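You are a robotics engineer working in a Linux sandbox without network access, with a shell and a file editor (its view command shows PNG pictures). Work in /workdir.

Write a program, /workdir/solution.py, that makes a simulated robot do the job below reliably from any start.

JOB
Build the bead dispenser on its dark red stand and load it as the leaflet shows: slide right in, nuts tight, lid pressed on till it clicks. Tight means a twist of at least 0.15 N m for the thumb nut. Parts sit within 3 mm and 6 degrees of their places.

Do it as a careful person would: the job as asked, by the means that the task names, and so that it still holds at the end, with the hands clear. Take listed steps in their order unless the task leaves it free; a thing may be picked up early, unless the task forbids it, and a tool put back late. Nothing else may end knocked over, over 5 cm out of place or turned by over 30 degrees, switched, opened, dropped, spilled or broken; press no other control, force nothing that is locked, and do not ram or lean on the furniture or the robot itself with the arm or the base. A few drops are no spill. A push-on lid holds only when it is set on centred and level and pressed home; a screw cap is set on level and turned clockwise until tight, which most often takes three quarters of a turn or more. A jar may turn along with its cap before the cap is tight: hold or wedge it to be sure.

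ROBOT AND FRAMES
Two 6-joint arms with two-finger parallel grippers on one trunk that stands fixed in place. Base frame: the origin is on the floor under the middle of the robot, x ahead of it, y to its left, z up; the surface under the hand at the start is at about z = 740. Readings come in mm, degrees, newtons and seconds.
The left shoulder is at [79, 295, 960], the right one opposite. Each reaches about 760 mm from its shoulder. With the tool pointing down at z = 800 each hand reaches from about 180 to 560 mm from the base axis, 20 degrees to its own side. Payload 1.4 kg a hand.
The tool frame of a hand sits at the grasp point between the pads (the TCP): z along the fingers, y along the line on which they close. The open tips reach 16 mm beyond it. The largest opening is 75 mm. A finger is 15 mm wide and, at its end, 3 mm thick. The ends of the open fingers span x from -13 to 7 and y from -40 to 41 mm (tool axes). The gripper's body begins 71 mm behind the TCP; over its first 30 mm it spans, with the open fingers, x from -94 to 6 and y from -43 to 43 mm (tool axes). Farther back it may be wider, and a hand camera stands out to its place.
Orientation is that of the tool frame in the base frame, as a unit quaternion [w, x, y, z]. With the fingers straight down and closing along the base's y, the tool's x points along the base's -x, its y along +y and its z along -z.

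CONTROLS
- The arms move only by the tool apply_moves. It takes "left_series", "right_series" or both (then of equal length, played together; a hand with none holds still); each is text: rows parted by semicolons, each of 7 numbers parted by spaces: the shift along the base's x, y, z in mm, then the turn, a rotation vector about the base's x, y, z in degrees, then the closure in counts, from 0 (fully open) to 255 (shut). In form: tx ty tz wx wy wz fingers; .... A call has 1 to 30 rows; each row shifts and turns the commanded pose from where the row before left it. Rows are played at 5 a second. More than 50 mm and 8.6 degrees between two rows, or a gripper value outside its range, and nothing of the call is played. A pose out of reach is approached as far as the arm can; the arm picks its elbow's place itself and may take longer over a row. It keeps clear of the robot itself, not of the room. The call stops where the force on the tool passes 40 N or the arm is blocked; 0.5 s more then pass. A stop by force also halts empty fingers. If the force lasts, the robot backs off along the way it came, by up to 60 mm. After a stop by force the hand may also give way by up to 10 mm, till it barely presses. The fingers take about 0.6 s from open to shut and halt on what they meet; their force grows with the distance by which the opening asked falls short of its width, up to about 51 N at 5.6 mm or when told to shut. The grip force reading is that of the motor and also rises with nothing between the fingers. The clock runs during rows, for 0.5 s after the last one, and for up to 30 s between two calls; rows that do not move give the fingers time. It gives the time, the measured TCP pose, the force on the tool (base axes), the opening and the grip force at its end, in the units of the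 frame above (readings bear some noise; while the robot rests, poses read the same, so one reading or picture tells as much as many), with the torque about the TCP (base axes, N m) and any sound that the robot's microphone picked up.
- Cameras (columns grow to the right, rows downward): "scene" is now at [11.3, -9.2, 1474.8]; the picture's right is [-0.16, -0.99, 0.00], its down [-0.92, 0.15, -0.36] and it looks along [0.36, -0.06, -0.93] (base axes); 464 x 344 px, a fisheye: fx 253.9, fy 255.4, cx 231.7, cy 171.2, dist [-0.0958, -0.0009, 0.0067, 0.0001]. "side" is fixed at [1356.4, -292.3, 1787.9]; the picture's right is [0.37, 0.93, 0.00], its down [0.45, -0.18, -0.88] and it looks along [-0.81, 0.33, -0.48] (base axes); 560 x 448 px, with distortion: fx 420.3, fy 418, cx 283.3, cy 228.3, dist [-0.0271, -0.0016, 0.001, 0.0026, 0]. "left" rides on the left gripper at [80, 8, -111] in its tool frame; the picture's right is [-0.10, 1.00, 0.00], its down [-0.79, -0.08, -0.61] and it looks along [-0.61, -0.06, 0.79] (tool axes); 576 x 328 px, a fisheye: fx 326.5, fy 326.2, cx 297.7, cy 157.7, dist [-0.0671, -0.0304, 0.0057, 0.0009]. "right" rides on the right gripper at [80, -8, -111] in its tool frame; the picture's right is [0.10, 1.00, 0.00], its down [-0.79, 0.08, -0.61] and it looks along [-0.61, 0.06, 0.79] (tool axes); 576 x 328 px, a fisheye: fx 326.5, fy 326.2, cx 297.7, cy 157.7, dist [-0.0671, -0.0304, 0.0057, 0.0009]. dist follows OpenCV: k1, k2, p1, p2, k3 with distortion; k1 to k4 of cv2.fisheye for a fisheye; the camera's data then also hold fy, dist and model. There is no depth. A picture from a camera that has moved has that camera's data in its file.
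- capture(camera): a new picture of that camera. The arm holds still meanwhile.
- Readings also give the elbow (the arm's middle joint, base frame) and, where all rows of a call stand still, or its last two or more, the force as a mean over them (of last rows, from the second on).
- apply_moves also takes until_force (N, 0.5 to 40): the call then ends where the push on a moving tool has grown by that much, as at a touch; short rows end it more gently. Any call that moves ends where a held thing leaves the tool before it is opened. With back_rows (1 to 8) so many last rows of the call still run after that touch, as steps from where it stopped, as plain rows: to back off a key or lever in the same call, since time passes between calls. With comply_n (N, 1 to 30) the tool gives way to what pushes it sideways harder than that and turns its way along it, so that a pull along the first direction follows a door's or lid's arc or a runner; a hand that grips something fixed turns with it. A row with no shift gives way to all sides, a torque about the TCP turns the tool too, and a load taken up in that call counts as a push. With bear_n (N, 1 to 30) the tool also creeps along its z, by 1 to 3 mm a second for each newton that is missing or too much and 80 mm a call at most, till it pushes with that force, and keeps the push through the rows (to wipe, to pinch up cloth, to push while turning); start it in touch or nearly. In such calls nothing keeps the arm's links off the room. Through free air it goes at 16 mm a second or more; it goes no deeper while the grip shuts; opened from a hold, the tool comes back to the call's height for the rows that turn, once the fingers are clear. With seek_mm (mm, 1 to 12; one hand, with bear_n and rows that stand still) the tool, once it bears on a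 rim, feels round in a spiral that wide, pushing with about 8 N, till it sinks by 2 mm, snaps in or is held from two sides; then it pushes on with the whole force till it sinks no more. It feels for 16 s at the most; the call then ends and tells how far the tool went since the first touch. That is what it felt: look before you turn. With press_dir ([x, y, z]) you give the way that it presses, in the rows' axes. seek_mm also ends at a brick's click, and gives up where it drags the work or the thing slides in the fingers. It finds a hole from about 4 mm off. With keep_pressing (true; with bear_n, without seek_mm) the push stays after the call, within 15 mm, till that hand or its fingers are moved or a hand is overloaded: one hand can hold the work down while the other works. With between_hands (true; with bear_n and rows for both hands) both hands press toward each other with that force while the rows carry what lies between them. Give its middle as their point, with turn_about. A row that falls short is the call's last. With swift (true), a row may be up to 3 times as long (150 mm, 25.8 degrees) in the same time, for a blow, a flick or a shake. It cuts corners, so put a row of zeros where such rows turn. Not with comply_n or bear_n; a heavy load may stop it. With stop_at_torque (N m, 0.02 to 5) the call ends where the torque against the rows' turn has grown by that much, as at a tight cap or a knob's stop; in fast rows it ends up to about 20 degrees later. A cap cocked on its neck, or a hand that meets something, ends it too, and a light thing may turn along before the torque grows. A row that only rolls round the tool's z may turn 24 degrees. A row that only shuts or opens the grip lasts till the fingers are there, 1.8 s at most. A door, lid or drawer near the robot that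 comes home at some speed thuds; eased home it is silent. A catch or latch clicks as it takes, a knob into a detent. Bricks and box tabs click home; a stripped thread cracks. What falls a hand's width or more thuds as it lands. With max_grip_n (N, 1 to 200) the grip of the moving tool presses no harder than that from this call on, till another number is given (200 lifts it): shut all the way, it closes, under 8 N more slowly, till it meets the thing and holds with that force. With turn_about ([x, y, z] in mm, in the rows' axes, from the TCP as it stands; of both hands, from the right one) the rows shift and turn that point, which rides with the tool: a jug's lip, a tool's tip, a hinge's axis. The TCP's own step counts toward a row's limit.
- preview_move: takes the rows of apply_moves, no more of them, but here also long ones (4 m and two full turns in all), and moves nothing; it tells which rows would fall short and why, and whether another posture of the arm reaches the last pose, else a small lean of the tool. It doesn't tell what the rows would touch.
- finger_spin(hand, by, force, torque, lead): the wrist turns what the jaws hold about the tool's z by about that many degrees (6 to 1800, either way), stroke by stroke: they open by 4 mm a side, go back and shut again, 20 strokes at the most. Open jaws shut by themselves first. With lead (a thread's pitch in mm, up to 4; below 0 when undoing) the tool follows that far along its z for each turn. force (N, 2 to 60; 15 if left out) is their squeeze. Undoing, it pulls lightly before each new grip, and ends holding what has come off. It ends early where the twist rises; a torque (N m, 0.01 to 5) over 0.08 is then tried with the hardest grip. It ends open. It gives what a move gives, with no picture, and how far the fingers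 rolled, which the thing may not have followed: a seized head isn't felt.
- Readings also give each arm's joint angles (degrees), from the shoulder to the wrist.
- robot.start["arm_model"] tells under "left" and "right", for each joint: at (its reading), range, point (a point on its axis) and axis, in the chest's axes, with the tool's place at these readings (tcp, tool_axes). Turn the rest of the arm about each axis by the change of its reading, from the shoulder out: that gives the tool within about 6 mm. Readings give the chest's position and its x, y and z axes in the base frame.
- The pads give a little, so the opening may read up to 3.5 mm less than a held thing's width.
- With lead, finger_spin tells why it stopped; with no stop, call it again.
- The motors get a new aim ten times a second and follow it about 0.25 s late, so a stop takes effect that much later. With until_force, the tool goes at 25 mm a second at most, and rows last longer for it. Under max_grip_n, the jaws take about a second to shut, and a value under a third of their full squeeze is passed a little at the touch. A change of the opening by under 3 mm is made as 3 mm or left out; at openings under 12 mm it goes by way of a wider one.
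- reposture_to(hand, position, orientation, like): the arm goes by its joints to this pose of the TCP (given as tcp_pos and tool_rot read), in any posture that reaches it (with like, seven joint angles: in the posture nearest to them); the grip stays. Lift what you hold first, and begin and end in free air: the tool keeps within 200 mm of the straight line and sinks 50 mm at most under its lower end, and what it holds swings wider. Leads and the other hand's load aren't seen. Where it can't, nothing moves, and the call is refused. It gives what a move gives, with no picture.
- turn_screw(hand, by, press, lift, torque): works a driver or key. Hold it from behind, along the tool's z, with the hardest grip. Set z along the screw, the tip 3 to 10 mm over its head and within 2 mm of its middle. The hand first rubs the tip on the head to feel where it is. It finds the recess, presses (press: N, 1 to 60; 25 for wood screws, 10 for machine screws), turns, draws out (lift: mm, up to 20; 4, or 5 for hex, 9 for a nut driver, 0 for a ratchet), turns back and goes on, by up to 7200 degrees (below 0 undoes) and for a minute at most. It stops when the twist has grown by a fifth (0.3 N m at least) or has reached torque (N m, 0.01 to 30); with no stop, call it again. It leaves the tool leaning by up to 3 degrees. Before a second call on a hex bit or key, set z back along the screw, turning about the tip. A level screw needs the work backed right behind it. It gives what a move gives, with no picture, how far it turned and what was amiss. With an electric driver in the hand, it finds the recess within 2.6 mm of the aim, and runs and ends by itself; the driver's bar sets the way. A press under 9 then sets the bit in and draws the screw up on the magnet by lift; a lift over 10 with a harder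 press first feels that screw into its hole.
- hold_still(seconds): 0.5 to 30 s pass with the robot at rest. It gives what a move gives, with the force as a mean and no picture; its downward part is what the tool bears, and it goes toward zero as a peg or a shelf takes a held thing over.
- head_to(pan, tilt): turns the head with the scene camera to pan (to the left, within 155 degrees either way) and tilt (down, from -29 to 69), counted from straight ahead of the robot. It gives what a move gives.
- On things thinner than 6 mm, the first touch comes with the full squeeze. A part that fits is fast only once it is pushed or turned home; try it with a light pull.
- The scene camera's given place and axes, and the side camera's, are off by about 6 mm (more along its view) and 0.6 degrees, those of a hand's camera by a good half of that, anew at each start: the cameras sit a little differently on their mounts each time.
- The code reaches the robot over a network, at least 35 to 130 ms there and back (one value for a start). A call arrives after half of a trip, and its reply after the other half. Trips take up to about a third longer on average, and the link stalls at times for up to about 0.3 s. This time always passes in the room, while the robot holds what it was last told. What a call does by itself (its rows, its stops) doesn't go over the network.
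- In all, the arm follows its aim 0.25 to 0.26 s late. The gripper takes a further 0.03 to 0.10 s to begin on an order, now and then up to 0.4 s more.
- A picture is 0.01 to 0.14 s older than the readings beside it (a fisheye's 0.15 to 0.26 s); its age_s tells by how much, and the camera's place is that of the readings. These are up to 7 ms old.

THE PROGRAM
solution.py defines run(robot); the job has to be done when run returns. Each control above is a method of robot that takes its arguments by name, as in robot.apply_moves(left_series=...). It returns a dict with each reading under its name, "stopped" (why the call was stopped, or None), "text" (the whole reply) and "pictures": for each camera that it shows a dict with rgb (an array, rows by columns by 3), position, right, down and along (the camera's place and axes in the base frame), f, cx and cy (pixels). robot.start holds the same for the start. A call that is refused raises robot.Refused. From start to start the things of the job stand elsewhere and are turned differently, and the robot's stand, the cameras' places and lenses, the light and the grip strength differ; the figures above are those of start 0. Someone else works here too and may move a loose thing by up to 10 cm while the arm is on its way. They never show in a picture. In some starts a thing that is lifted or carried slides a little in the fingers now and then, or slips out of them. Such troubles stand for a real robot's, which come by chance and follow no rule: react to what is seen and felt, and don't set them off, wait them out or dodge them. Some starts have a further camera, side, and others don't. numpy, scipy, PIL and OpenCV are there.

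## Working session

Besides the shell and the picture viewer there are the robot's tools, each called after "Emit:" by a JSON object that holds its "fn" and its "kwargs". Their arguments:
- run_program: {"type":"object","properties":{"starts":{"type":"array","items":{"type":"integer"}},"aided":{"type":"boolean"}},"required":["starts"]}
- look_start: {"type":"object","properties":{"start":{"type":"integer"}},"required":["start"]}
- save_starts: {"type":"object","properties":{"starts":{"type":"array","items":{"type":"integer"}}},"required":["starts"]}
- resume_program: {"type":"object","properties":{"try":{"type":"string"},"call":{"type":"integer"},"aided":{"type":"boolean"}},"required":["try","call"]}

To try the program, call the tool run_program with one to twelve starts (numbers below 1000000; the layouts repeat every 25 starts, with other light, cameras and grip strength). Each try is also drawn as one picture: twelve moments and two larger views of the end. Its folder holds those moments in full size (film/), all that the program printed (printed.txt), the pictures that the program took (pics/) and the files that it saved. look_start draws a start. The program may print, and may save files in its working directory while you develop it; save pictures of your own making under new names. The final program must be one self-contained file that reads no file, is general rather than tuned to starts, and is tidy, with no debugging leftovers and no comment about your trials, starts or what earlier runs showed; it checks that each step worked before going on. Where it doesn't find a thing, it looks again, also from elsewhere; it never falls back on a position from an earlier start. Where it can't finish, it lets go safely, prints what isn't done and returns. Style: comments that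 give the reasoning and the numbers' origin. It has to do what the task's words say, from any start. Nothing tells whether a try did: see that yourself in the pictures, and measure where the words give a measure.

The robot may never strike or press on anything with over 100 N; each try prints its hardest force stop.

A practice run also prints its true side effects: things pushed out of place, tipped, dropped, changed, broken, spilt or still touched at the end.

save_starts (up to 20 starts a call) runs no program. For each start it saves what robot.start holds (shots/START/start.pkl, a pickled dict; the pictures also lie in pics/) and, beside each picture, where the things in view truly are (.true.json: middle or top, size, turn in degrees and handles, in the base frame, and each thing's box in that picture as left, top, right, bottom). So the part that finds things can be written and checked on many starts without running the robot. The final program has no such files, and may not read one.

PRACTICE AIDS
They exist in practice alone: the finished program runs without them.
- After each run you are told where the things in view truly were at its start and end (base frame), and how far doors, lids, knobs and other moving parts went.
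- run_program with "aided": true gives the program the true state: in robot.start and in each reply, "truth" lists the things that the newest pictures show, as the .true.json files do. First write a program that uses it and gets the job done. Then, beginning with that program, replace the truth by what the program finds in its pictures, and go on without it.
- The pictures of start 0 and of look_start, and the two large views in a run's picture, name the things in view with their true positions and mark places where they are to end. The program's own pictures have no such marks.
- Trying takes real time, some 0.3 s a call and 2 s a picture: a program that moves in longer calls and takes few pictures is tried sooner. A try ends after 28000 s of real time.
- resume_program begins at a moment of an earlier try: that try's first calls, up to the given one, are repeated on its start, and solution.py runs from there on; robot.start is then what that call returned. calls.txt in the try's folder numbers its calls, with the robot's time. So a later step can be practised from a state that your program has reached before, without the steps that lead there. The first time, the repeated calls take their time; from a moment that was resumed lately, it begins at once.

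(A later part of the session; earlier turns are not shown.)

Emit:
{"fn": "run_program", "kwargs": {"starts": [224,209,201,213,217,220]}}

```text
start 224: the program ran to its end; ended at 1339 s after 779 calls; force stops 0; side effects: none; picture: runs/048_start224/film.png
truly, at the start (base frame, mm): dispenser slide middle [285.0, 190.0, 759.0], turned 77.0 degrees; dispenser cover middle [360.0, 414.0, 750.0], turned 151.0 degrees; dispenser tube middle [466.0, -64.0, 781.0], turned 10.0 degrees; catch cup middle [650.0, 232.0, 749.0], turned 76.0 degrees; gumball bead middle [590.0, 42.0, 762.0], turned 134.0 degrees; gumball bead middle [569.0, -29.0, 750.0], turned 56.0 degrees; gumball bead middle [704.0, -53.0, 750.0], turned -42.0 degrees; thumb nut middle [409.0, 296.0, 747.0], turned -132.0 degrees; thumb nut middle [550.0, 291.0, 747.0], turned -171.0 degrees; dispenser lid middle [735.0, -90.0, 746.0], turned 53.0 degrees; finished sample tray middle [540.0, 526.0, 782.0], turned 135.0 degrees
truly, at the end (base frame, mm): dispenser slide middle [526.0, 189.0, 819.0], turned -45.0 degrees; dispenser cover middle [514.0, 201.0, 832.0], turned 135.0 degrees; dispenser tube middle [514.0, 201.0, 868.0], turned 7.0 degrees; catch cup middle [483.0, 124.0, 753.0], turned 150.0 degrees; gumball bead middle [514.0, 202.0, 849.0], turned -115.0 degrees; thumb nut middle [564.0, 190.0, 834.0], turned -40.0 degrees; thumb nut middle [461.0, 214.0, 834.0], turned -111.0 degrees; dispenser lid middle [514.0, 201.0, 910.0], turned 53.0 degrees; finished sample tray middle [540.0, 526.0, 782.0], turned 135.0 degrees
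Looking again for the cover: it slipped out of the fingers
Looking again for the cover: it isn't where it was
Done: the dispenser is built and loaded.

start 209: the program ran to its end; ended at 1158 s after 749 calls; force stops 0; side effects: none; picture: runs/048_start209/film.png
truly, at the start (base frame, mm): dispenser slide middle [623.0, -14.0, 759.0], turned -27.0 degrees; dispenser cover middle [741.0, -208.0, 750.0], turned 107.0 degrees; dispenser tube middle [395.0, -518.0, 781.0], turned 140.0 degrees; catch cup middle [238.0, -474.0, 749.0], turned -43.0 degrees; gumball bead middle [345.0, -313.0, 750.0], turned -80.0 degrees; gumball bead middle [371.0, -387.0, 762.0], turned 147.0 degrees; gumball bead middle [355.0, -431.0, 764.0], turned -132.0 degrees; thumb nut middle [440.0, -93.0, 747.0], turned 97.0 degrees; thumb nut middle [579.0, -206.0, 747.0], turned -157.0 degrees; dispenser lid middle [490.0, -439.0, 746.0], turned 141.0 degrees; bead rest middle [388.0, -394.0, 747.0], turned -132.0 degrees; capsule cup middle [286.0, -605.0, 754.0], turned -135.0 degrees; capsule cup middle [203.0, -624.0, 754.0], turned -135.0 degrees; capsule cup middle [258.0, -682.0, 754.0], turned -135.0 degrees; puffy flower charm middle [184.0, -728.0, 746.0], turned -105.0 degrees
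truly, at the end (base frame, mm): dispenser slide middle [543.0, -313.0, 819.0], turned -135.0 degrees; dispenser cover middle [556.0, -300.0, 832.0], turned 45.0 degrees; dispenser tube middle [556.0, -300.0, 868.0], turned 150.0 degrees; catch cup middle [478.0, -271.0, 753.0], turned 28.0 degrees; gumball bead middle [555.0, -300.0, 849.0], turned -85.0 degrees; gumball bead middle [557.0, -301.0, 830.0], turned 24.0 degrees; thumb nut middle [543.0, -352.0, 834.0], turned 70.0 degrees; thumb nut middle [567.0, -249.0, 834.0], turned -70.0 degrees; dispenser lid middle [556.0, -300.0, 910.0], turned 42.0 degrees; capsule cup middle [203.0, -624.0, 754.0], turned -135.0 degrees; capsule cup middle [286.0, -605.0, 754.0], turned -135.0 degrees; capsule cup middle [258.0, -682.0, 754.0], turned -135.0 degrees; puffy flower charm middle [184.0, -728.0, 746.0], turned -105.0 degrees; bead rest middle [388.0, -394.0, 747.0], turned -133.0 degrees; puffy heart charm middle [145.0, -781.0, 746.0], turned -130.0 degrees; puffy butterfly charm middle [100.0, -821.0, 746.0], turned -123.0 degrees
Done: the dispenser is built and loaded.

start 201: the program ran to its end; ended at 1051 s after 628 calls; force stops 0; side effects: none; picture: runs/048_start201/film.png
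truly, at the start (base frame, mm): dispenser slide middle [447.0, 426.0, 759.0], turned -155.0 degrees; dispenser cover middle [350.0, 213.0, 750.0], turned 173.0 degrees; dispenser tube middle [323.0, 119.0, 781.0], turned 13.0 degrees; catch cup middle [350.0, 33.0, 749.0], turned -7.0 degrees; gumball bead middle [546.0, 98.0, 762.0], turned -117.0 degrees; gumball bead middle [489.0, -46.0, 750.0], turned 75.0 degrees; gumball bead middle [538.0, -101.0, 750.0], turned -156.0 degrees; thumb nut middle [464.0, 340.0, 747.0], turned -29.0 degrees; thumb nut middle [652.0, 282.0, 747.0], turned 95.0 degrees; dispenser lid middle [665.0, 137.0, 746.0], turned 61.0 degrees; bead rest middle [521.0, 51.0, 747.0], turned -96.0 degrees; capsule cup middle [580.0, -175.0, 754.0], turned -90.0 degrees; capsule cup middle [535.0, -248.0, 754.0], turned -90.0 degrees
truly, at the end (base frame, mm): dispenser slide middle [555.0, 213.0, 819.0], turned -90.0 degrees; dispenser cover middle [556.0, 229.0, 832.0], turned 91.0 degrees; dispenser tube middle [556.0, 229.0, 868.0], turned 89.0 degrees; catch cup middle [480.0, 196.0, 753.0], turned 87.0 degrees; gumball bead middle [546.0, 98.0, 762.0], turned -117.0 degrees; gumball bead middle [553.0, 230.0, 810.0], turned 148.0 degrees; gumball bead middle [557.0, 229.0, 829.0], turned -96.0 degrees; thumb nut middle [583.0, 185.0, 834.0], turned 13.0 degrees; thumb nut middle [527.0, 275.0, 834.0], turned 42.0 degrees; dispenser lid middle [665.0, 137.0, 746.0], turned 61.0 degrees
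Stopped (no hand can take the bead to its place). Not done: bead 3, count of the beads, lid

start 213: the program ran to its end; ended at 1139 s after 726 calls; force stops 0; side effects: none; picture: runs/048_start213/film.png
truly, at the start (base frame, mm): dispenser slide middle [402.0, 358.0, 759.0], turned -77.0 degrees; dispenser cover middle [569.0, 504.0, 750.0], turned 29.0 degrees; dispenser tube middle [383.0, 159.0, 781.0], turned -72.0 degrees; catch cup middle [503.0, -97.0, 749.0], turned -84.0 degrees; gumball bead middle [447.0, 97.0, 750.0], turned 162.0 degrees; gumball bead middle [368.0, -18.0, 750.0], turned 58.0 degrees; gumball bead middle [425.0, -55.0, 764.0], turned -90.0 degrees; thumb nut middle [482.0, 371.0, 747.0], turned -51.0 degrees; thumb nut middle [611.0, 292.0, 747.0], turned -74.0 degrees; dispenser lid middle [608.0, 71.0, 746.0], turned -100.0 degrees; bead rest middle [425.0, -5.0, 747.0], turned -90.0 degrees; capsule cup middle [530.0, -225.0, 754.0], turned -90.0 degrees; capsule cup middle [485.0, -298.0, 754.0], turned -90.0 degrees
truly, at the end (base frame, mm): dispenser slide middle [505.0, 162.0, 819.0], turned -90.0 degrees; dispenser cover middle [505.0, 179.0, 832.0], turned -90.0 degrees; dispenser tube middle [505.0, 179.0, 868.0], turned -67.0 degrees; catch cup middle [430.0, 146.0, 753.0], turned -69.0 degrees; gumball bead middle [506.0, 179.0, 850.0], turned -129.0 degrees; gumball bead middle [506.0, 179.0, 810.0], turned -20.0 degrees; gumball bead middle [504.0, 179.0, 830.0], turned 13.0 degrees; thumb nut middle [533.0, 135.0, 834.0], turned 41.0 degrees; thumb nut middle [477.0, 225.0, 834.0], turned 43.0 degrees; dispenser lid middle [505.0, 179.0, 910.0], turned -56.0 degrees
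Looking again for the slide: it isn't where it was
Done: the dispenser is built and loaded.

start 217: the program ran to its end; ended at 1014 s after 672 calls; force stops 0; side effects: none; picture: runs/048_start217/film.png
truly, at the start (base frame, mm): dispenser slide middle [443.0, -5.0, 759.0], turned -41.0 degrees; dispenser cover middle [622.0, -198.0, 750.0], turned -134.0 degrees; dispenser tube middle [312.0, -568.0, 781.0], turned -179.0 degrees; catch cup middle [429.0, -471.0, 749.0], turned 89.0 degrees; gumball bead middle [291.0, -412.0, 762.0], turned 145.0 degrees; gumball bead middle [224.0, -370.0, 750.0], turned 89.0 degrees; gumball bead middle [149.0, -507.0, 750.0], turned -72.0 degrees; thumb nut middle [406.0, -145.0, 747.0], turned -140.0 degrees; thumb nut middle [555.0, -362.0, 747.0], turned 136.0 degrees; dispenser lid middle [264.0, -503.0, 746.0], turned -145.0 degrees; bead rest middle [226.0, -445.0, 747.0], turned -135.0 degrees; dispenser leaflet middle [494.0, -642.0, 873.0], turned -139.0 degrees; capsule cup middle [145.0, -675.0, 754.0], turned -135.0 degrees; capsule cup middle [62.0, -695.0, 754.0], turned -135.0 degrees
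truly, at the end (base frame, mm): dispenser slide middle [401.0, -383.0, 819.0], turned -135.0 degrees; dispenser cover middle [415.0, -372.0, 832.0], turned -135.0 degrees; dispenser tube middle [415.0, -372.0, 868.0], turned -178.0 degrees; catch cup middle [336.0, -341.0, 753.0], turned -41.0 degrees; gumball bead middle [413.0, -372.0, 830.0], turned 146.0 degrees; gumball bead middle [416.0, -372.0, 850.0], turned 48.0 degrees; thumb nut middle [402.0, -423.0, 834.0], turned -167.0 degrees; thumb nut middle [426.0, -320.0, 834.0], turned 106.0 degrees; dispenser lid middle [415.0, -372.0, 910.0], turned -104.0 degrees; bead rest middle [226.0, -445.0, 747.0], turned -135.0 degrees; capsule cup middle [145.0, -675.0, 754.0], turned -135.0 degrees; capsule cup middle [62.0, -695.0, 754.0], turned -135.0 degrees; capsule cup middle [117.0, -753.0, 754.0], turned -135.0 degrees; dispenser leaflet middle [494.0, -642.0, 873.0], turned -139.0 degrees; puffy flower charm middle [43.0, -798.0, 746.0], turned -105.0 degrees
Looking again for the slide: it isn't where it was
Done: the dispenser is built and loaded.

start 220: the program ran to its end; ended at 1074 s after 674 calls; force stops 0; side effects: none; picture: runs/048_start220/film.png
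truly, at the start (base frame, mm): dispenser slide middle [326.0, -120.0, 759.0], turned 93.0 degrees; dispenser cover middle [620.0, -185.0, 750.0], turned -177.0 degrees; dispenser tube middle [168.0, -479.0, 781.0], turned 146.0 degrees; catch cup middle [534.0, -374.0, 749.0], turned -106.0 degrees; gumball bead middle [310.0, -304.0, 750.0], turned -143.0 degrees; gumball bead middle [204.0, -371.0, 750.0], turned -69.0 degrees; gumball bead middle [254.0, -486.0, 750.0], turned 141.0 degrees; thumb nut middle [489.0, -222.0, 747.0], turned -120.0 degrees; thumb nut middle [560.0, -293.0, 747.0], turned 122.0 degrees; dispenser lid middle [347.0, -545.0, 746.0], turned 129.0 degrees; bead rest middle [262.0, -410.0, 747.0], turned -135.0 degrees; dispenser leaflet middle [503.0, -623.0, 873.0], turned -133.0 degrees; capsule cup middle [180.0, -640.0, 754.0], turned -135.0 degrees; capsule cup middle [97.0, -660.0, 754.0], turned -135.0 degrees; capsule cup middle [152.0, -718.0, 754.0], turned -135.0 degrees
truly, at the end (base frame, mm): dispenser slide middle [437.0, -348.0, 819.0], turned -135.0 degrees; dispenser cover middle [448.0, -336.0, 832.0], turned -135.0 degrees; dispenser tube middle [448.0, -336.0, 868.0], turned -94.0 degrees; catch cup middle [371.0, -307.0, 754.0], turned 120.0 degrees; gumball bead middle [447.0, -335.0, 830.0], turned -144.0 degrees; gumball bead middle [449.0, -337.0, 849.0], turned -137.0 degrees; gumball bead middle [450.0, -337.0, 810.0], turned -171.0 degrees; thumb nut middle [437.0, -387.0, 834.0], turned -155.0 degrees; thumb nut middle [461.0, -284.0, 834.0], turned -130.0 degrees; dispenser lid middle [448.0, -336.0, 910.0], turned 133.0 degrees; capsule cup middle [180.0, -640.0, 754.0], turned -135.0 degrees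; capsule cup middle [97.0, -660.0, 754.0], turned -135.0 degrees; bead rest middle [262.0, -410.0, 747.0], turned -135.0 degrees; capsule cup middle [152.0, -718.0, 754.0], turned -135.0 degrees; puffy flower charm middle [78.0, -763.0, 746.0], turned -105.0 degrees; dispenser leaflet middle [504.0, -624.0, 873.0], turned -133.0 degrees
Done: the dispenser is built and loaded.
```

View /workdir/runs/048_start201/film.png

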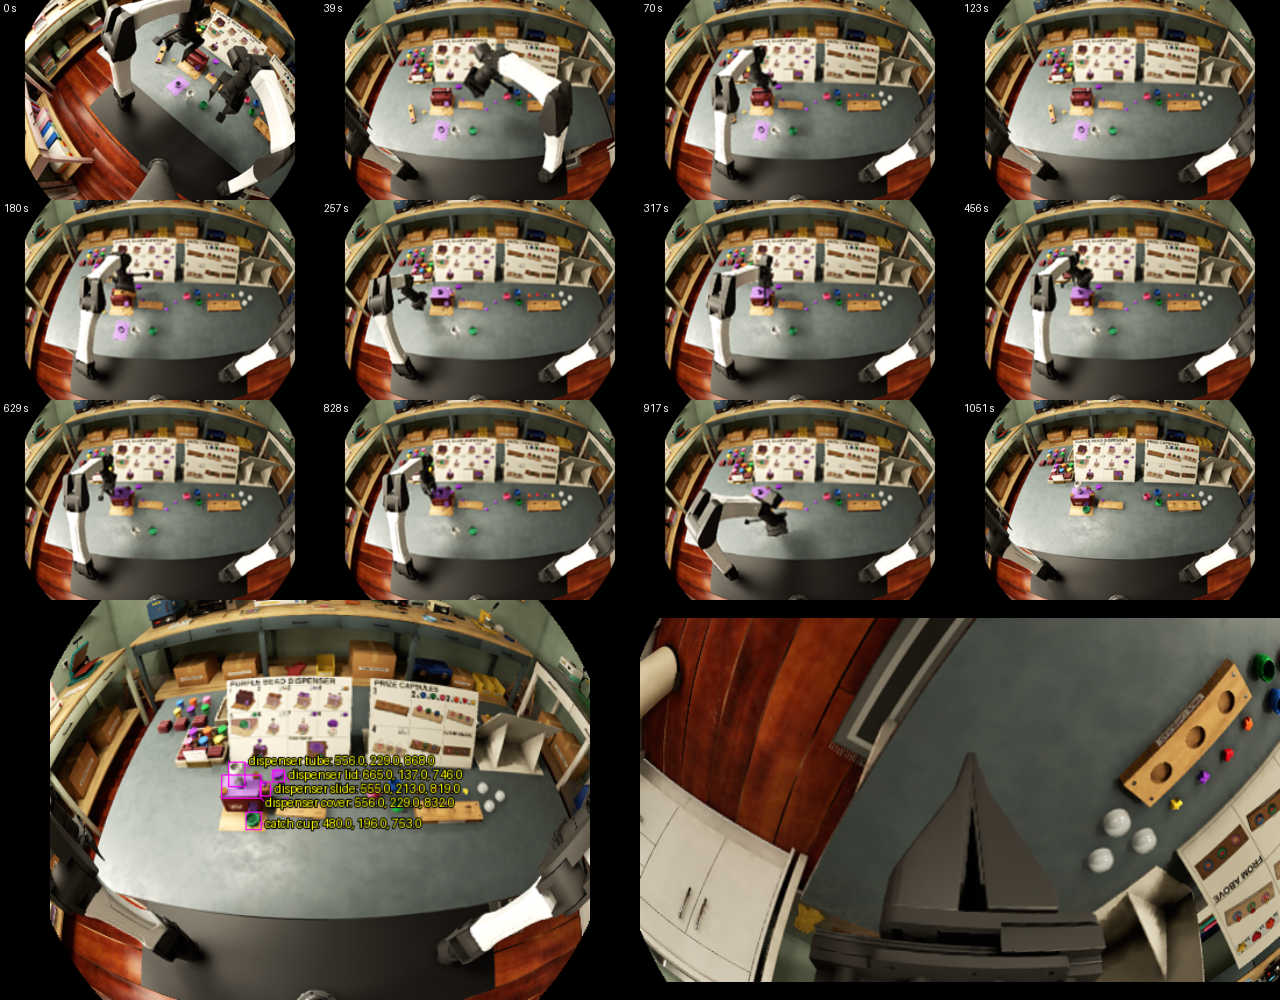

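```bash
cd /workdir; ls runs/048_start201; tail -30 runs/048_start201/calls.txt | cut -c1-220; cat src/e_plan.py
```

```text
calls.txt
film
film.png
pics
printed.txt
solution.py
599 1008.4 s capture
600 1012.8 s apply_moves
601 1014.1 s capture
602 1015.2 s apply_moves
603 1016.4 s capture
604 1017.5 s apply_moves
605 1018.3 s apply_moves
606 1019.2 s apply_moves
607 1020.0 s apply_moves
608 1021.2 s capture
609 1022.1 s apply_moves
610 1023.0 s apply_moves
611 1024.6 s apply_moves
612 1026.1 s apply_moves
613 1027.3 s capture
614 1032.0 s apply_moves
615 1032.9 s capture
616 1034.3 s apply_moves
617 1035.2 s capture
618 1036.4 s apply_moves
619 1037.3 s apply_moves
620 1038.2 s apply_moves
621 1039.0 s apply_moves
622 1039.9 s apply_moves
623 1040.5 s capture
624 1041.5 s apply_moves
625 1042.7 s apply_moves
626 1044.2 s apply_moves
627 1045.6 s capture
628 1050.8 s apply_moves


# ------------------------------------------------------------------ planning
# Obstacles are upright prisms with rounded corners that stand on the table:
# rows of x, y, yaw, half length, half width, corner radius and top. The hand
# is a set of balls: rows of x, y, z and radius in the hand frame.

def prism(T, x=0.0, y=0.0, half=(0.0, 0.0), corner=0.0, top=0.0):
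    p = apply(T, [x, y, top])
    return [p[0], p[1], yaw_of(T), *half, corner, p[2]]


def hand_balls(side, opening):
    # Fingers: x and z from the TCP, and half the thickness there.
    finger = np.array([(5, 12.5, 2), (0, 14, 2), (4, 0, 3), (-10, 0, 3), (3, -11, 4), (-19, -11, 4),
                       (1, -22, 6), (-14, -22, 6), (-28, -22, 6), (-3, -42, 10), (-26, -42, 10),
                       (-50, -44, 10), (-3, -62, 10), (-68, -54, 10), (-85, -60, 10)], float)
    balls = [(x, s * (opening / 2 + r), z, r) for x, z, r in finger for s in (1, -1)]
    balls += [(x, y, z, 10) for x in (-84, -57, -30, -4) for y in (-36, 0, 36) for z in (-80, -115)]
    # The camera, its stalk and the wrist get a few mm more than their size.
    balls += [(83, 8 * SIDE[side], -115, 22), (55, 0, -125, 18), (25, 0, -130, 18), (-44, 0, -166, 55)]
    return np.array(balls) - [0, 0, PINCH[2, 3], 0]


def gaps(points, prisms, table=True):
    """Distance of each point to the nearest prism or the table."""
    nearest = points[..., 2] - TABLE if table else np.full(points.shape[:-1], 999.0)
    for x, y, yaw, a, b, corner, top in prisms:
        c, s = np.cos(np.radians(yaw)), np.sin(np.radians(yaw))
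        dx, dy = points[..., 0] - x, points[..., 1] - y
        u, v = np.abs(c * dx + s * dy) - a, np.abs(c * dy - s * dx) - b
        beside = np.hypot(np.maximum(u, 0), np.maximum(v, 0)) + np.minimum(np.maximum(u, v), 0) - corner
        above = points[..., 2] - top
        nearest = np.minimum(nearest, np.where((beside > 0) & (above > 0), np.hypot(beside, above),
                                               np.maximum(beside, above)))
    return nearest


def clearance(poses, balls, prisms, table=True):
    """The least gap between the obstacles and a set of balls, for each of its poses."""
    return (gaps(apply(poses, balls[:, :3]), prisms, table) - balls[:, 3]).min(-1)


def tip_depth(lean):
    """How far the fingertips reach below the pinch point."""
    c, s = np.cos(np.radians(lean)), np.sin(np.radians(lean))
    return np.maximum(8 * c - 5 * np.minimum(s, 0), 6 * c + 7 * s)


def way_up(arm, T, z):
    """Poses from T up to the height z, drawn in only as far as the reach demands."""
    inward = -upright([0, 0, 0], bearing(arm.side, T[:3, 3]))[:3, 0]
    poses, pull = [T], 0.0
    for rise in np.arange(10, z - T[2, 3] + 10, 10):
        pulls = pull + np.arange(0, 12, 2)
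        options = pose(T[:3, 3] + rise * UP + np.outer(pulls, inward), T[:3, :3])
        k = np.argmax(np.minimum(arm.slack(options), 3))
        poses.append(options[k])
        pull = pulls[k]
    return poses


def route(arm, start, goal, balls, prisms, lowest=0):
    """The lowest way that keeps clear, as closely spaced poses; else the clearest."""
    best, ends = None, np.array([start, goal])
    at_ends = np.minimum(clearance(ends, balls, prisms), 25) - 3
    for z in [TABLE + height for height in (0, 70, 110, 150, 190, 230, 280) if height >= lowest]:
        up, down = way_up(arm, start, z), way_up(arm, goal, z)
        path = np.array(up + between(arm.side, up[-1], down[-1], 12, straight=False) + down[-2::-1])
        # 25 mm allow for lag and cut corners; near the ends less has to do.
        away = norm(path[:, None, :3, 3] - ends[:, :3, 3])
        need = np.minimum((at_ends + 0.25 * away).min(1), 25)
        spare = np.minimum(clearance(path, balls, prisms) - need, 10 * arm.slack(path)).min()
        if spare >= 0:
            return path
        if best is None or spare > best[0]:
            best = spare, path
    return best[1]


# Every part is gripped on something round, so the hand may come from any side.
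# Per kind: where that lies along the part's x, its width, and the height on the
# part that the fingertips have to stay above.
GRIPS = {"slide": (56.5, 15.8, 21.4), "cover": (0, 35.6, 6.0), "nut": (0, 21.7, 1.0),
         "cup": (0, 44.0, 7.5), "tube": (0, 40.0, 63.5), "bead": (0, 20.0, 2.5), "lid": (0, 41.5, 0.5)}
# Leaning outward reaches farther; leaning back keeps the camera off the robot's beam.
YAWS, LEANS = np.arange(0, 360, 5), np.arange(-35, 51, 5)
HOVER = 40.0


def levelled(kind, T):
    """A part's pose without its tilt, unless that is more than a fit's error of 4 degrees."""
    return T if tilt_of(T) > 4 and kind != "bead" else upright(T[:3, 3], yaw_of(T))


def grip_pose(kind, T, yaw, lean):
    """The hand that grips a part at T; `yaw` and `lean` count in the part's frame."""
    x, _, floor = GRIPS[kind]
    height = floor + 1.5 + tip_depth(np.clip(lean, -50, 50))
    if kind == "nut" and tilt_of(T) > 150:
        height = NUT_TOP - floor - 1.5 - tip_depth(wrap(lean - 180))
    return T @ hand_at([x, 0, 0] + np.multiply.outer(height, UP), yaw, lean)


def grip_costs(arm, kind, T, prisms, clutter=(), spare=7.0, leans=LEANS):
    """A cost for each of YAWS by `leans`; infinite where the hand can't get there.

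    The jaws are open by `spare` mm a side. Little lean, room at the joints and
    room around the hand all count in a grip's favour.
    """
    hands = grip_pose(kind, T, YAWS[:, None], leans)
    room = np.minimum(arm.slack(hands), arm.slack(shifted(hands, HOVER * UP)))
    ok = room > 1
    # The stand's thin board is no obstacle: on it the fingertips just stop 2 mm early.
    near = [p for p in prisms if p[6] > TABLE + BOARD_TOP + 1 and gaps(T[:3, 3], [p], table=False) < 240]
    balls = hand_balls(arm.side, GRIPS[kind][1] + 2 * spare)
    hands, room, tips = hands[ok], room[ok], balls[:, 2] > -35
    points = apply(hands, balls[:, :3])
    # On an upright part the grip's height already keeps the fingertips off the table.
    height = points[..., 2] - TABLE + tips * (9 if tilt_of(T) < 4 else 1)
    gap = (np.minimum(gaps(points, near, table=False), height) - balls[:, 3]).min(-1)
    loose = (gaps(points[:, tips], clutter, table=False) - balls[tips, 3]).min(-1)
    cost = np.full(ok.shape, np.inf)
    cost[ok] = (np.where(gap > 0.5, 4 * ramp(gap, 8, 0), np.inf) + 4 * ramp(loose, 5, -3)
                + (180 - tilt_of(hands)) / 10 + (hands[:, 2, 0] > 0.04)
                + 3 * ramp(room, 12, 3.5) + 30 * ramp(room, 3.5, 1))
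    return cost
```

```bash
cd /workdir && cat src/h_handle.py
```

```text
# ---------------------------------------------------------- picking and placing

Plan = collections.namedtuple("Plan", "cost arm yaw lean goal", defaults=(np.inf, None, 0, 0, None))

# Squeeze in N: gentle on the thin cup and the beads, else all that the fingers
# have, since the slide hangs 56 mm off its knob and the lid has to be pressed.
SQUEEZE = {"cup": 25, "bead": 25}
# The tilts at which a toppled part may be let go. A nut tips upright from under 40 degrees
# and onto its side from under 118, as follows from its radii and its centre of mass.
LANDINGS = {"tube": (0, 85), "nut": (0, 12, 24, 75, 90, 105)}


def landing(kind, grasp, balls):
    """The most upright pose in which a held part meets the level z = 0 before the hand does, or None."""
    hand, points = inv(grasp), np.vstack(SHAPES[kind].edges)[:, :3]
    for tilt, way in itertools.product(LANDINGS[kind], (1, -1)):
        T = pose(R=rot(way * tilt * hand[:3, 1]))
        T = shifted(T, -apply(T, points)[:, 2].min() * UP)
        if (apply(T @ hand, balls[:, :3])[:, 2] - balls[:, 3])[balls[:, 2] < -35].min() > 2:
            return T
    return None


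def cheapest(take, put, turns):
    """Least cost, and the indices of turn, yaw and lean, of one grip that serves
    two places, where the part is turned by one of `turns` steps of YAWS."""
    total = np.array([take + np.roll(put, -turn, 0) for turn in turns])
    return total.min(), *np.unravel_index(total.argmin(), total.shape)


class Handler(Finder):

    def __init__(self, robot):
        super().__init__(robot)
        self.failures = []      # arm, place and hand yaw of each grip that went wrong

    def costs(self, arm, part, T, spare):
        """The costs of the grips on a part at T; the camera should see it past all else."""
        prisms = self.obstacles(part)
        hands = grip_pose(part.kind, T, YAWS[:, None], LEANS)
        sight = apply(hands, np.outer(np.linspace(0.3, 0.8, 6), arm.mount[:3, 3]))
        hidden = ramp(gaps(sight, prisms, table=False).min(-1), 15, 0)
        # From 30 degrees of lean on, the tube's foot is below the picture. Leaning back by
        # over 25, the gripper's body all but scrapes the ground, so that is a last resort.
        awkward = 10 * hidden + 3 * (part.kind == "tube") * ramp(LEANS, 30, 50) + 15 * (LEANS < -25)
        return grip_costs(arm, part.kind, T, prisms, self.clutter(T[:3, 3]), spare) + awkward

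    def take_costs(self, arm, part):
        """What each grip costs where the part lies; one that failed is tried from another side."""
        cost = self.costs(arm, part, part.T, 7)
        for other, place, yaw in self.failures:
            if other is arm and norm(place - part.T[:3, 3]) < 30:
                cost += 4 * ramp(np.abs(wrap(yaw_of(part.T) + YAWS - yaw)), 50, 10)[:, None]
        return cost

    def plan(self, part, goals):
        """The cheapest way to take a part to one of the poses `goals` in one grip."""
        best = Plan()
        for arm in self.arms.values():
            take = self.take_costs(arm, part)
            for goal in goals if np.isfinite(take).any() else ():
                put = self.costs(arm, part, goal, 4)
                cost, k, i, j = cheapest(take, put, range(len(YAWS)) if part.kind in ROUND else [0])
                plan = Plan(cost, arm, YAWS[i], LEANS[j], goal @ upright([0, 0, 0], YAWS[k]))
                if part.kind == "bead":
                    # A ball may be picked up with one lean and let go with another.
                    (i, j), (k, m) = (np.unravel_index(c.argmin(), c.shape) for c in (take, put))
                    first = grip_pose("bead", np.eye(4), YAWS[i], LEANS[j])
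                    last = grip_pose("bead", goal, YAWS[k], LEANS[m])
                    turn = twist(np.r_[0, 0, 0, difference(last, first)[3:]], apply(goal, BEAD * UP))
                    plan = Plan(take.min() + put.min(), arm, YAWS[i], LEANS[j], turn @ pose(goal[:3, 3]))
                best = min(best, plan, key=lambda p: p.cost)
        return best

    def free_spots(self, part, shunned=()):
        """Roomy places for a part's grip point on bare table, well away from the points `shunned`."""
        grid = area_grid(8)
        points = apply(self.stand, grid.reshape(-1, 3))
        uncluttered = np.uint8(self.bare >= 0).reshape(grid.shape[:2])
        room = 8 * cv2.distanceTransform(uncluttered, cv2.DIST_L2, 3).ravel()
        room = np.minimum(room, gaps(points + UP, self.obstacles(part), table=False))
        # The bench's front edge is 360 mm from the stand; nothing is put within 100 mm of it.
        room[(self.bare <= 0) | (grid[..., 1].ravel() < -260) | (points[:, 0] < 200)] = 0
        for point in shunned:
            room[norm(points - point) < 190] = 0
        merit = np.minimum(room, 90) - 0.15 * np.abs(points[:, 1]) - 0.15 * np.abs(points[:, 0] - 380)
        merit[room < 35] = -np.inf
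        for _ in range(10):
            if np.isfinite(merit.max()):
                yield points[merit.argmax()]
                merit[norm(points - points[merit.argmax()]) < 70] = -np.inf

    def plan_aside(self, part, goals, shunned=()):
        """The way to a free spot on the table from which one of `goals` can be reached."""
        best, prisms, steps = Plan(), self.obstacles(part), np.arange(len(YAWS))
        takes = {arm: self.take_costs(arm, part) for arm in self.arms.values()}
        puts = {arm: np.min([self.costs(arm, part, goal, 4) for goal in goals], 0) for arm in takes}
        for spot in self.free_spots(part, shunned):
            poses = upright(spot, YAWS) @ pose([-GRIPS[part.kind][0], 0, 0])
            here = {arm: grip_costs(arm, part.kind, poses[0], prisms) for arm in takes}
            onward = np.min([[cheapest(puts[arm], here[arm], [k])[0] for k in steps] for arm in here], 0)
            if part.kind in ROUND:
                onward[:] = onward.min()
            room = clearance(poses, part.balls(), prisms + self.clutter(spot, 170), table=False)
            onward += np.where(room > 10, 2 * ramp(room, 40, 10), np.inf)
            for arm, k in itertools.product(here, steps):
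                cost, _, i, j = cheapest(takes[arm], here[arm], [k])
                plan = Plan(cost + onward[k], arm, YAWS[i], LEANS[j], poses[k])
                best = min(best, plan, key=lambda p: p.cost)
        return best

    # ------------------------------------------------------------------ picking

    def refit(self, arm, part, doubt=None, shifts=(0,)):
        """Fits a resting part in a new picture; `doubt` is the last fit's covariance.

        The stand isn't used here. That way the pictures taken on the way down
        share one frame, and together they tell how far off the part is.
        """
        view, others = arm.picture(), self.others(part)
        turn = 0.01 if part.kind in ROUND else 5
        if doubt is None:
            flat = tilt_of(part.T) < 4 and part.T[2, 3] < TABLE + 15
            height = 4 if part.kind == "bead" else 2
            doubt = np.diag(np.square([5, 5, height, 0.4, 0.4, turn] if flat else [5, 5, 4, 4, 4, 5]))
        doubt = doubt + np.diag(np.square([0.4, 0.4, 0.3, 0.1, 0.1, turn / 50]))
        fit = view.fit_around(part.shape, part.T, doubt, shifts, others, 8 if len(shifts) > 1 else 5.5)
        like = likeness(view, part.kind, fit, others)[0]
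        print("  refit", round(fit.score, 2), round(like, 2), fit.count, difference(fit.T, part.T))  # DEV
        # The search is good to a few mm. There, a clear outline or the right colours
        # will do, as glare may spoil either; farther off it takes both.
        signs = like > 0.25, fit.score > 0.5, norm(difference(fit.T, part.T)[:3]) < 10
        if sum(signs) < 2 or fit.score < 0.35 or fit.count < 10:
            return None
        part.T = fit.T
        return fit.cov

    def take(self, part, plan):
        """Grips a resting part, lifts it and measures how it sits in the hand.

        From afar a part's distance may be 12 mm wrong. Where that proves
        to put it at the end of the plan's reach, it is left, and False given.
        """
        arm, (x, width, _) = plan.arm, GRIPS[part.kind]
        print("TAKE", part.kind, arm.side, round(plan.cost, 1), plan.lean, plan.yaw, part.T[:3, 3])  # DEV

        def grip(above):
            return shifted(grip_pose(part.kind, levelled(part.kind, part.T), plan.yaw, plan.lean), above * UP)

        def back_off():
            arm.jaws(width + 14)
            arm.go(way_up(arm, arm.hand, grip(HOVER)[2, 3])[-1])
            arm.resync(1)

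        def missed(why):
            self.failures.append((arm, part.T[:3, 3], yaw_of(part.T) + plan.yaw))
            back_off()
            return Lost(part, why)

        arm.closure, least_slack = closure_for(width + 14), min(3, arm.slack(grip(0)) - 1)
        for _ in range(3):
            if not self.travel(arm, grip(HOVER)):
                raise missed("the hand can't get there")
            before = part.T
            doubt = self.refit(arm, part, None, (-9, 0, 9))
            if doubt is None:
                raise missed("it isn't where it was")
            if norm(difference(part.T, before)[:3]) < 6:
                break
        for above in (15, 0):
            if arm.slack(grip(0)) < least_slack:
                print("  REPLAN", arm.slack(grip(0)), least_slack)  # DEV
                back_off()
                return False
            stopped = arm.go(grip(above))
            if not above and not stopped:
                arm.settle(grip(0), 0.8, tries=3)
            if stopped or norm(difference(arm.hand, grip(above))[:3]) > (9 if above else 4):
                raise missed("the hand can't get down to it")
            nearer = self.refit(arm, part, doubt)
            doubt = doubt if nearer is None else nearer
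        arm.settle(grip(0), 1.2, tries=2)
        # Pinched by the very tips, a round part would shoot away.
        if norm(difference(arm.hand, grip(0))[:2]) > 3:
            raise missed("the hand stays beside it")
        arm.jaws(0, max_grip_n=SQUEEZE.get(part.kind, 200))
        print("  closed", arm.opening, difference(arm.hand, grip(0))[:3])  # DEV
        # The pads give, so the opening reads up to 3.5 mm short.
        if not -4.5 < arm.opening - width < 2:
            raise missed("the fingers didn't close on it")
        grasp = inv(arm.hand) @ part.T
        arm.held, arm.grasp = part, shifted(grasp, [0, -apply(grasp, [x, 0, 0])[1], 0])
        arm.go(shifted(arm.hand, HOVER * UP))
        self.check_grasp(arm, self.look(arm))
        return True

    def check_grasp(self, arm, view):
        """Fits the held part in the picture and updates its pose in the hand.

        The fingers hide its flanks, so its size tells little about its distance;
        that stays as it was measured on the table, unless it has slid.
        """
        part, centre = arm.held, view.hand[:3, 3]
        others, along = self.others(part), (centre - view.T[:3, 3]) / norm(centre - view.T[:3, 3])
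        if view.hidden(part.shape, part.T, others):
            print("   HIDDEN")  # DEV
            return
        tilt, turn = (0.01 if part.kind == "bead" else 1.5), (0.01 if part.kind in ROUND else 2)
        doubt = np.diag(np.square([1.5, 1.5, 1.5, tilt, tilt, turn]))
        doubt[:3, :3] -= (1.5 ** 2 - 0.15 ** 2) * np.outer(along, along)
        fit = view.fit(part.shape, part.T, doubt, others, 5.5, centre)
        if fit.score < 0.4:
            doubt = [3, 3, 3, 3 * tilt, 3 * tilt, 2 * turn]
            wide = view.fit_around(part.shape, part.T, doubt, (-8, -4, 0, 4, 8), others, 8, centre)
            print("   WIDE", round(fit.score, 2), round(wide.score, 2), difference(wide.T, part.T))  # DEV
            fit = wide if wide.score > fit.score + 0.15 else fit
        print("   held", round(fit.score, 2), fit.count, difference(fit.T, part.T), "anchor", round(view.anchor.score, 2), view.anchor.count)  # DEV
        if fit.score > 0.3 and fit.count >= 15:
            part.T, arm.grasp = fit.T, inv(view.hand) @ fit.T

    def in_the_way(self, part, goals):
        """The loose parts that lie in a part's place, or that make it much harder to get it there."""
        cost, goal = self.plan(part, goals).cost, goals[0][:3, 3]
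        for other in [p for p in self.parts if p is not part and not p.done and p.kind != "rest"]:
            gap = norm(other.T[:2, 3] - goal[:2]) - (GRIPS[part.kind][1] + GRIPS[other.kind][1]) / 2
            if gap < 6 and other.T[2, 3] > goal[2] - 10:
                yield other
            elif cost > 10 and min(gap, norm(other.T[:3, 3] - part.T[:3, 3])) < 130:
                self.parts.remove(other)
                easier = self.plan(part, goals).cost < cost - 5
                self.parts.append(other)
                if easier:
                    yield other

    def make_room(self, part, goals):
        """Sets aside one thing that is in a part's way, if there is one; tells whether it did."""
        for other in self.in_the_way(part, goals):
            plan = self.plan_aside(other, [self.on_stand(0, 0, TUBE_TOP)], [part.T[:3, 3], goals[0][:3, 3]])
            print("ROOM", other.kind, plan.cost)  # DEV
            if plan.cost < 40 and tilt_of(other.T) <= 30:
                self.set_aside(other, plan)
                return True
        return False

    def too_far(self, part):
        """Whether a part lies so far out that a grip is doubtful, or has failed."""
        arm = self.nearest_first(part.T[:3, 3])[0]
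        failed = any(norm(place - part.T[:3, 3]) < 30 for _, place, _ in self.failures)
        return radius(arm.side, part.T[:3, 3]) > 660 and (failed or self.take_costs(arm, part).min() > 10)

    def draw_in(self, part):
        """Drags a part 50 mm nearer with the shut fingers laid over its far edge, if there is room.

        In a grip the camera is under the hand, which limits the lean. Rolled to
        the side it lets the hand lean more and reach about 50 mm farther.
        """
        arm, prisms = self.nearest_first(part.T[:3, 3])[0], self.obstacles(part)
        yaw, balls = bearing(arm.side, part.T[:3, 3]), hand_balls(arm.side, 0)
        pull = -55 * rot(yaw * UP)[:, 0]

        def hook(above, lean, roll):
            """The hand with the fingertips' lowest corner 5 mm beyond that edge, and `above` it."""
            x, y, *_, r, top = part.prisms()[-1]
            tip = hand_at(apply(upright([x, y, top], yaw), [r + 5, 0, above]), yaw, lean)
            return tip @ upright([0, 0, 0], roll) @ pose([-6.6, 2.6 * np.sign(roll), -5.5])

        def room(way):
            T = hook(-4, *way)
            ends = np.array([T, shifted(T, pull)])
            return min(arm.slack(T), clearance(ends, balls[balls[:, 2] < -35], prisms).min() + 2)

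        # The steeper the fingers, the better they catch: less lean and less roll are preferred.
        way = max(itertools.product((54, 58, 62, 66), (35, -35, 45, -45, 60, -60)),
                  key=lambda w: min(room(w), 7) - w[0] / 6 - abs(w[1]) / 40)
        print("DRAW", part.kind, arm.side, way, room(way), arm.slack(hook(-4, *way)))  # DEV
        if room(way) < 2 or clearance(shifted(part.T, pull), part.balls(), prisms, table=False) < 3:
            return False
        arm.closure = 255
        for above in (HOVER, 15):
            if not self.travel(arm, hook(above, *way)) or self.refit(arm, part, None, (-9, 0, 9)) is None:
                raise Lost(part, "it isn't where it was, or out of reach")
        arm.go(shifted(self.lower(arm, hook(-10, *way), lag=4), pull), step=5)
        arm.bias[:] = 0
        arm.go(shifted(arm.hand, HOVER * UP))
        part.T = shifted(part.T, pull)
        self.look_again(part)
        return True

    def fetch(self, kind, goals):
        """Picks up a part so that it can go to one of `goals`; gives the arm and that goal."""
        for tries in range(9):
            loose = [p for p in self.parts if p.kind == kind and not p.done]
            if all(tilt_of(p.T) > 30 for p in loose):
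                self.stand_up(loose[0])
                continue
            loose = [p for p in loose if tilt_of(p.T) <= 30]
            plan, part = min(((self.plan(p, goals), p) for p in loose), key=lambda o: o[0].cost)
            # Dragging would topple the tube and send a bead rolling.
            if tries < 4 and kind not in ("tube", "bead") and self.too_far(part) and self.draw_in(part):
                continue
            if self.make_room(part, goals):
                continue
            detour, other = min(((self.plan_aside(p, goals), p) for p in loose), key=lambda o: o[0].cost)
            # Setting a part down on the way has to be worth a second grip.
            if plan.cost < detour.cost + 4:
                if self.take(part, plan):
                    return plan.arm, plan.goal
            elif detour.arm:
                self.set_aside(other, detour)
            else:
                break
        raise Stuck(f"no hand can take the {kind} to its place")

    # ------------------------------------------------------------------ placing

    def carry(self, arm, T, step=6.0, **options):
        """Moves the held part straight to T; gives how far from there it got."""
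        arm.go(T @ inv(arm.grasp), step=step, **options)
        return difference(arm.hand @ arm.grasp, T)

    def lower(self, arm, T, lag=6.5):
        """Sends the held part down to T in steps of 2 mm; gives the last step's pose.

        It ends at a click, at a push of 24 N, or where the part stays `lag` mm
        behind: friction accounts for 2 mm of that, and each further mm is a push
        of 0.7 N with the arm stretched out and of 2 N with it bent. The push would
        drive a leaning hand outward and tip it, so each step steers it back.
        """
        arm.bias[2], top = 0, difference(arm.hand @ arm.grasp, T)[2]
        for above in np.linspace(top, 0, 2 + int(abs(top) / 2))[1:]:
            error = self.carry(arm, shifted(T, above * UP))
            print("     low", round(above, 1), error, arm.reply[arm.side + "_force"])  # DEV
            if error[2] > lag or "snap" in arm.reply["text"] or arm.reply[arm.side + "_force"][2] > 24:
                break
            arm.bias = np.clip(arm.bias - error * [0.6, 0.6, 0, 0.4, 0.4, 0.4], -lag, lag)
        return shifted(T, above * UP)

    def let_go(self, arm):
        """Stops pushing, opens and rises clear of the part.

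        It opens by 4 mm a side, but by 10 on top of the tube, where there is room.
        """
        arm.play(between(arm.side, arm.aim, arm.read, 12))
        part = arm.unhand()
        arm.jaws(GRIPS[part.kind][1] + (20 if part.kind in ("tube", "lid") else 8))
        arm.go(way_up(arm, arm.hand, arm.hand[2, 3] + HOVER)[-1])

    def set_down(self, arm, T):
        for _ in range(3):
            if self.travel(arm, shifted(T, HOVER * UP) @ inv(arm.grasp)):
                break
            self.bare[norm(apply(self.stand, area_grid(8).reshape(-1, 3)) - T[:3, 3]) < 50] = -1
            T = self.spot_for(arm)
        self.check_grasp(arm, self.look(arm))
        # A descending hand stops 1 to 2 mm short, and the table's height is known to 2 mm.
        self.carry(arm, shifted(T, -3 * UP))
        part = arm.held
        self.let_go(arm)
        part.T = upright([*part.T[:2, 3], TABLE], yaw_of(part.T) if part.kind not in ROUND else 0)

    def spot_for(self, arm):
        """The free spot and turn at which the hand can best set down what it holds."""
        kind, balls, options = arm.held.kind, self.balls(arm), []
        rest = landing(kind, arm.grasp, balls) if kind in LANDINGS else pose([-GRIPS[kind][0], 0, 0])
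        if rest is None:
            rest = pose(GRIPS[kind][1] / 2 * UP, arm.held.T[:3, :3])
        for spot in self.free_spots(arm.held):
            poses = upright(spot, YAWS) @ rest
            hands = poses @ inv(arm.grasp)
            room = np.minimum(clearance(hands, balls, self.obstacles(), table=False), 3 * arm.slack(hands))
            options.append((room.max(), poses[room.argmax()]))
        if not options:
            raise Stuck("there is no free spot on the table")
        return max(options, key=lambda option: option[0])[1]

    def put_back(self, arm):
        """Sets the held part down on the table, and gives it."""
        part = arm.held
        arm.go(way_up(arm, arm.hand, arm.hand[2, 3] + HOVER)[-1])
        self.set_down(arm, self.spot_for(arm))
        return part

    def stand_up(self, part):
        """Takes a part that has toppled, and swings the hand until it is upright.

        If one swing isn't enough, it is laid on its side nearer by for the next.
        """
        leans, plan = np.arange(-180, 180, 5), Plan()
        grasps = inv(grip_pose(part.kind, part.T, 0, leans)) @ part.T
        rests = [landing(part.kind, grasp, hand_balls("left", GRIPS[part.kind][1] + 20)) for grasp in grasps]
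        # The nearer to upright the part ends, and the less the hand leans then, the better.
        ends = [np.inf if T is None else tilt_of(T) / 3 + (180 - tilt_of(T @ inv(grasp))) / 7
                for T, grasp in zip(rests, grasps)]
        prisms, clutter = self.obstacles(part), self.clutter(part.T[:3, 3])
        for arm in self.arms.values():
            cost = ends + grip_costs(arm, part.kind, part.T, prisms, clutter, 7, leans)
            i, j = np.unravel_index(cost.argmin(), cost.shape)
            plan = min(plan, Plan(cost[i, j], arm, YAWS[i], leans[j]), key=lambda p: p.cost)
        if not plan.arm:
            raise Stuck(f"the {part.kind} has toppled where no hand can take it")
        if self.take(part, plan):
            self.look_again(self.put_back(plan.arm))

    def set_aside(self, part, plan):
        print("ASIDE", plan.goal[:3, 3])  # DEV
        if self.take(part, plan):
            self.set_down(plan.arm, plan.goal)

    def bring(self, arm, T):
        """Takes the held part to 10 mm above T, and anchors the arm on the way."""
        self.sight(arm, shifted(T, 10 * UP) @ inv(arm.grasp))
        self.check_grasp(arm, arm.view)
        self.follow(arm, shifted(T, 10 * UP) @ inv(arm.grasp))
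        self.check_grasp(arm, self.look(arm))

    def line_up(self, arm, T, lever=0.0):
        """Holds the part at T, as truly as the pictures can tell."""
        for _ in range(3):
            arm.go(T @ inv(arm.grasp))
            arm.settle(T @ inv(arm.grasp), 0.6, lever, 4)
            self.check_grasp(arm, self.look(arm))
            error = difference(arm.held.T, T)
            print("  line", error, self.true_error(arm.held))  # DEV
            if norm(error[:2]) + lever * np.radians(abs(error[5])) < 1 and abs(error[2]) < 2:
                return
```

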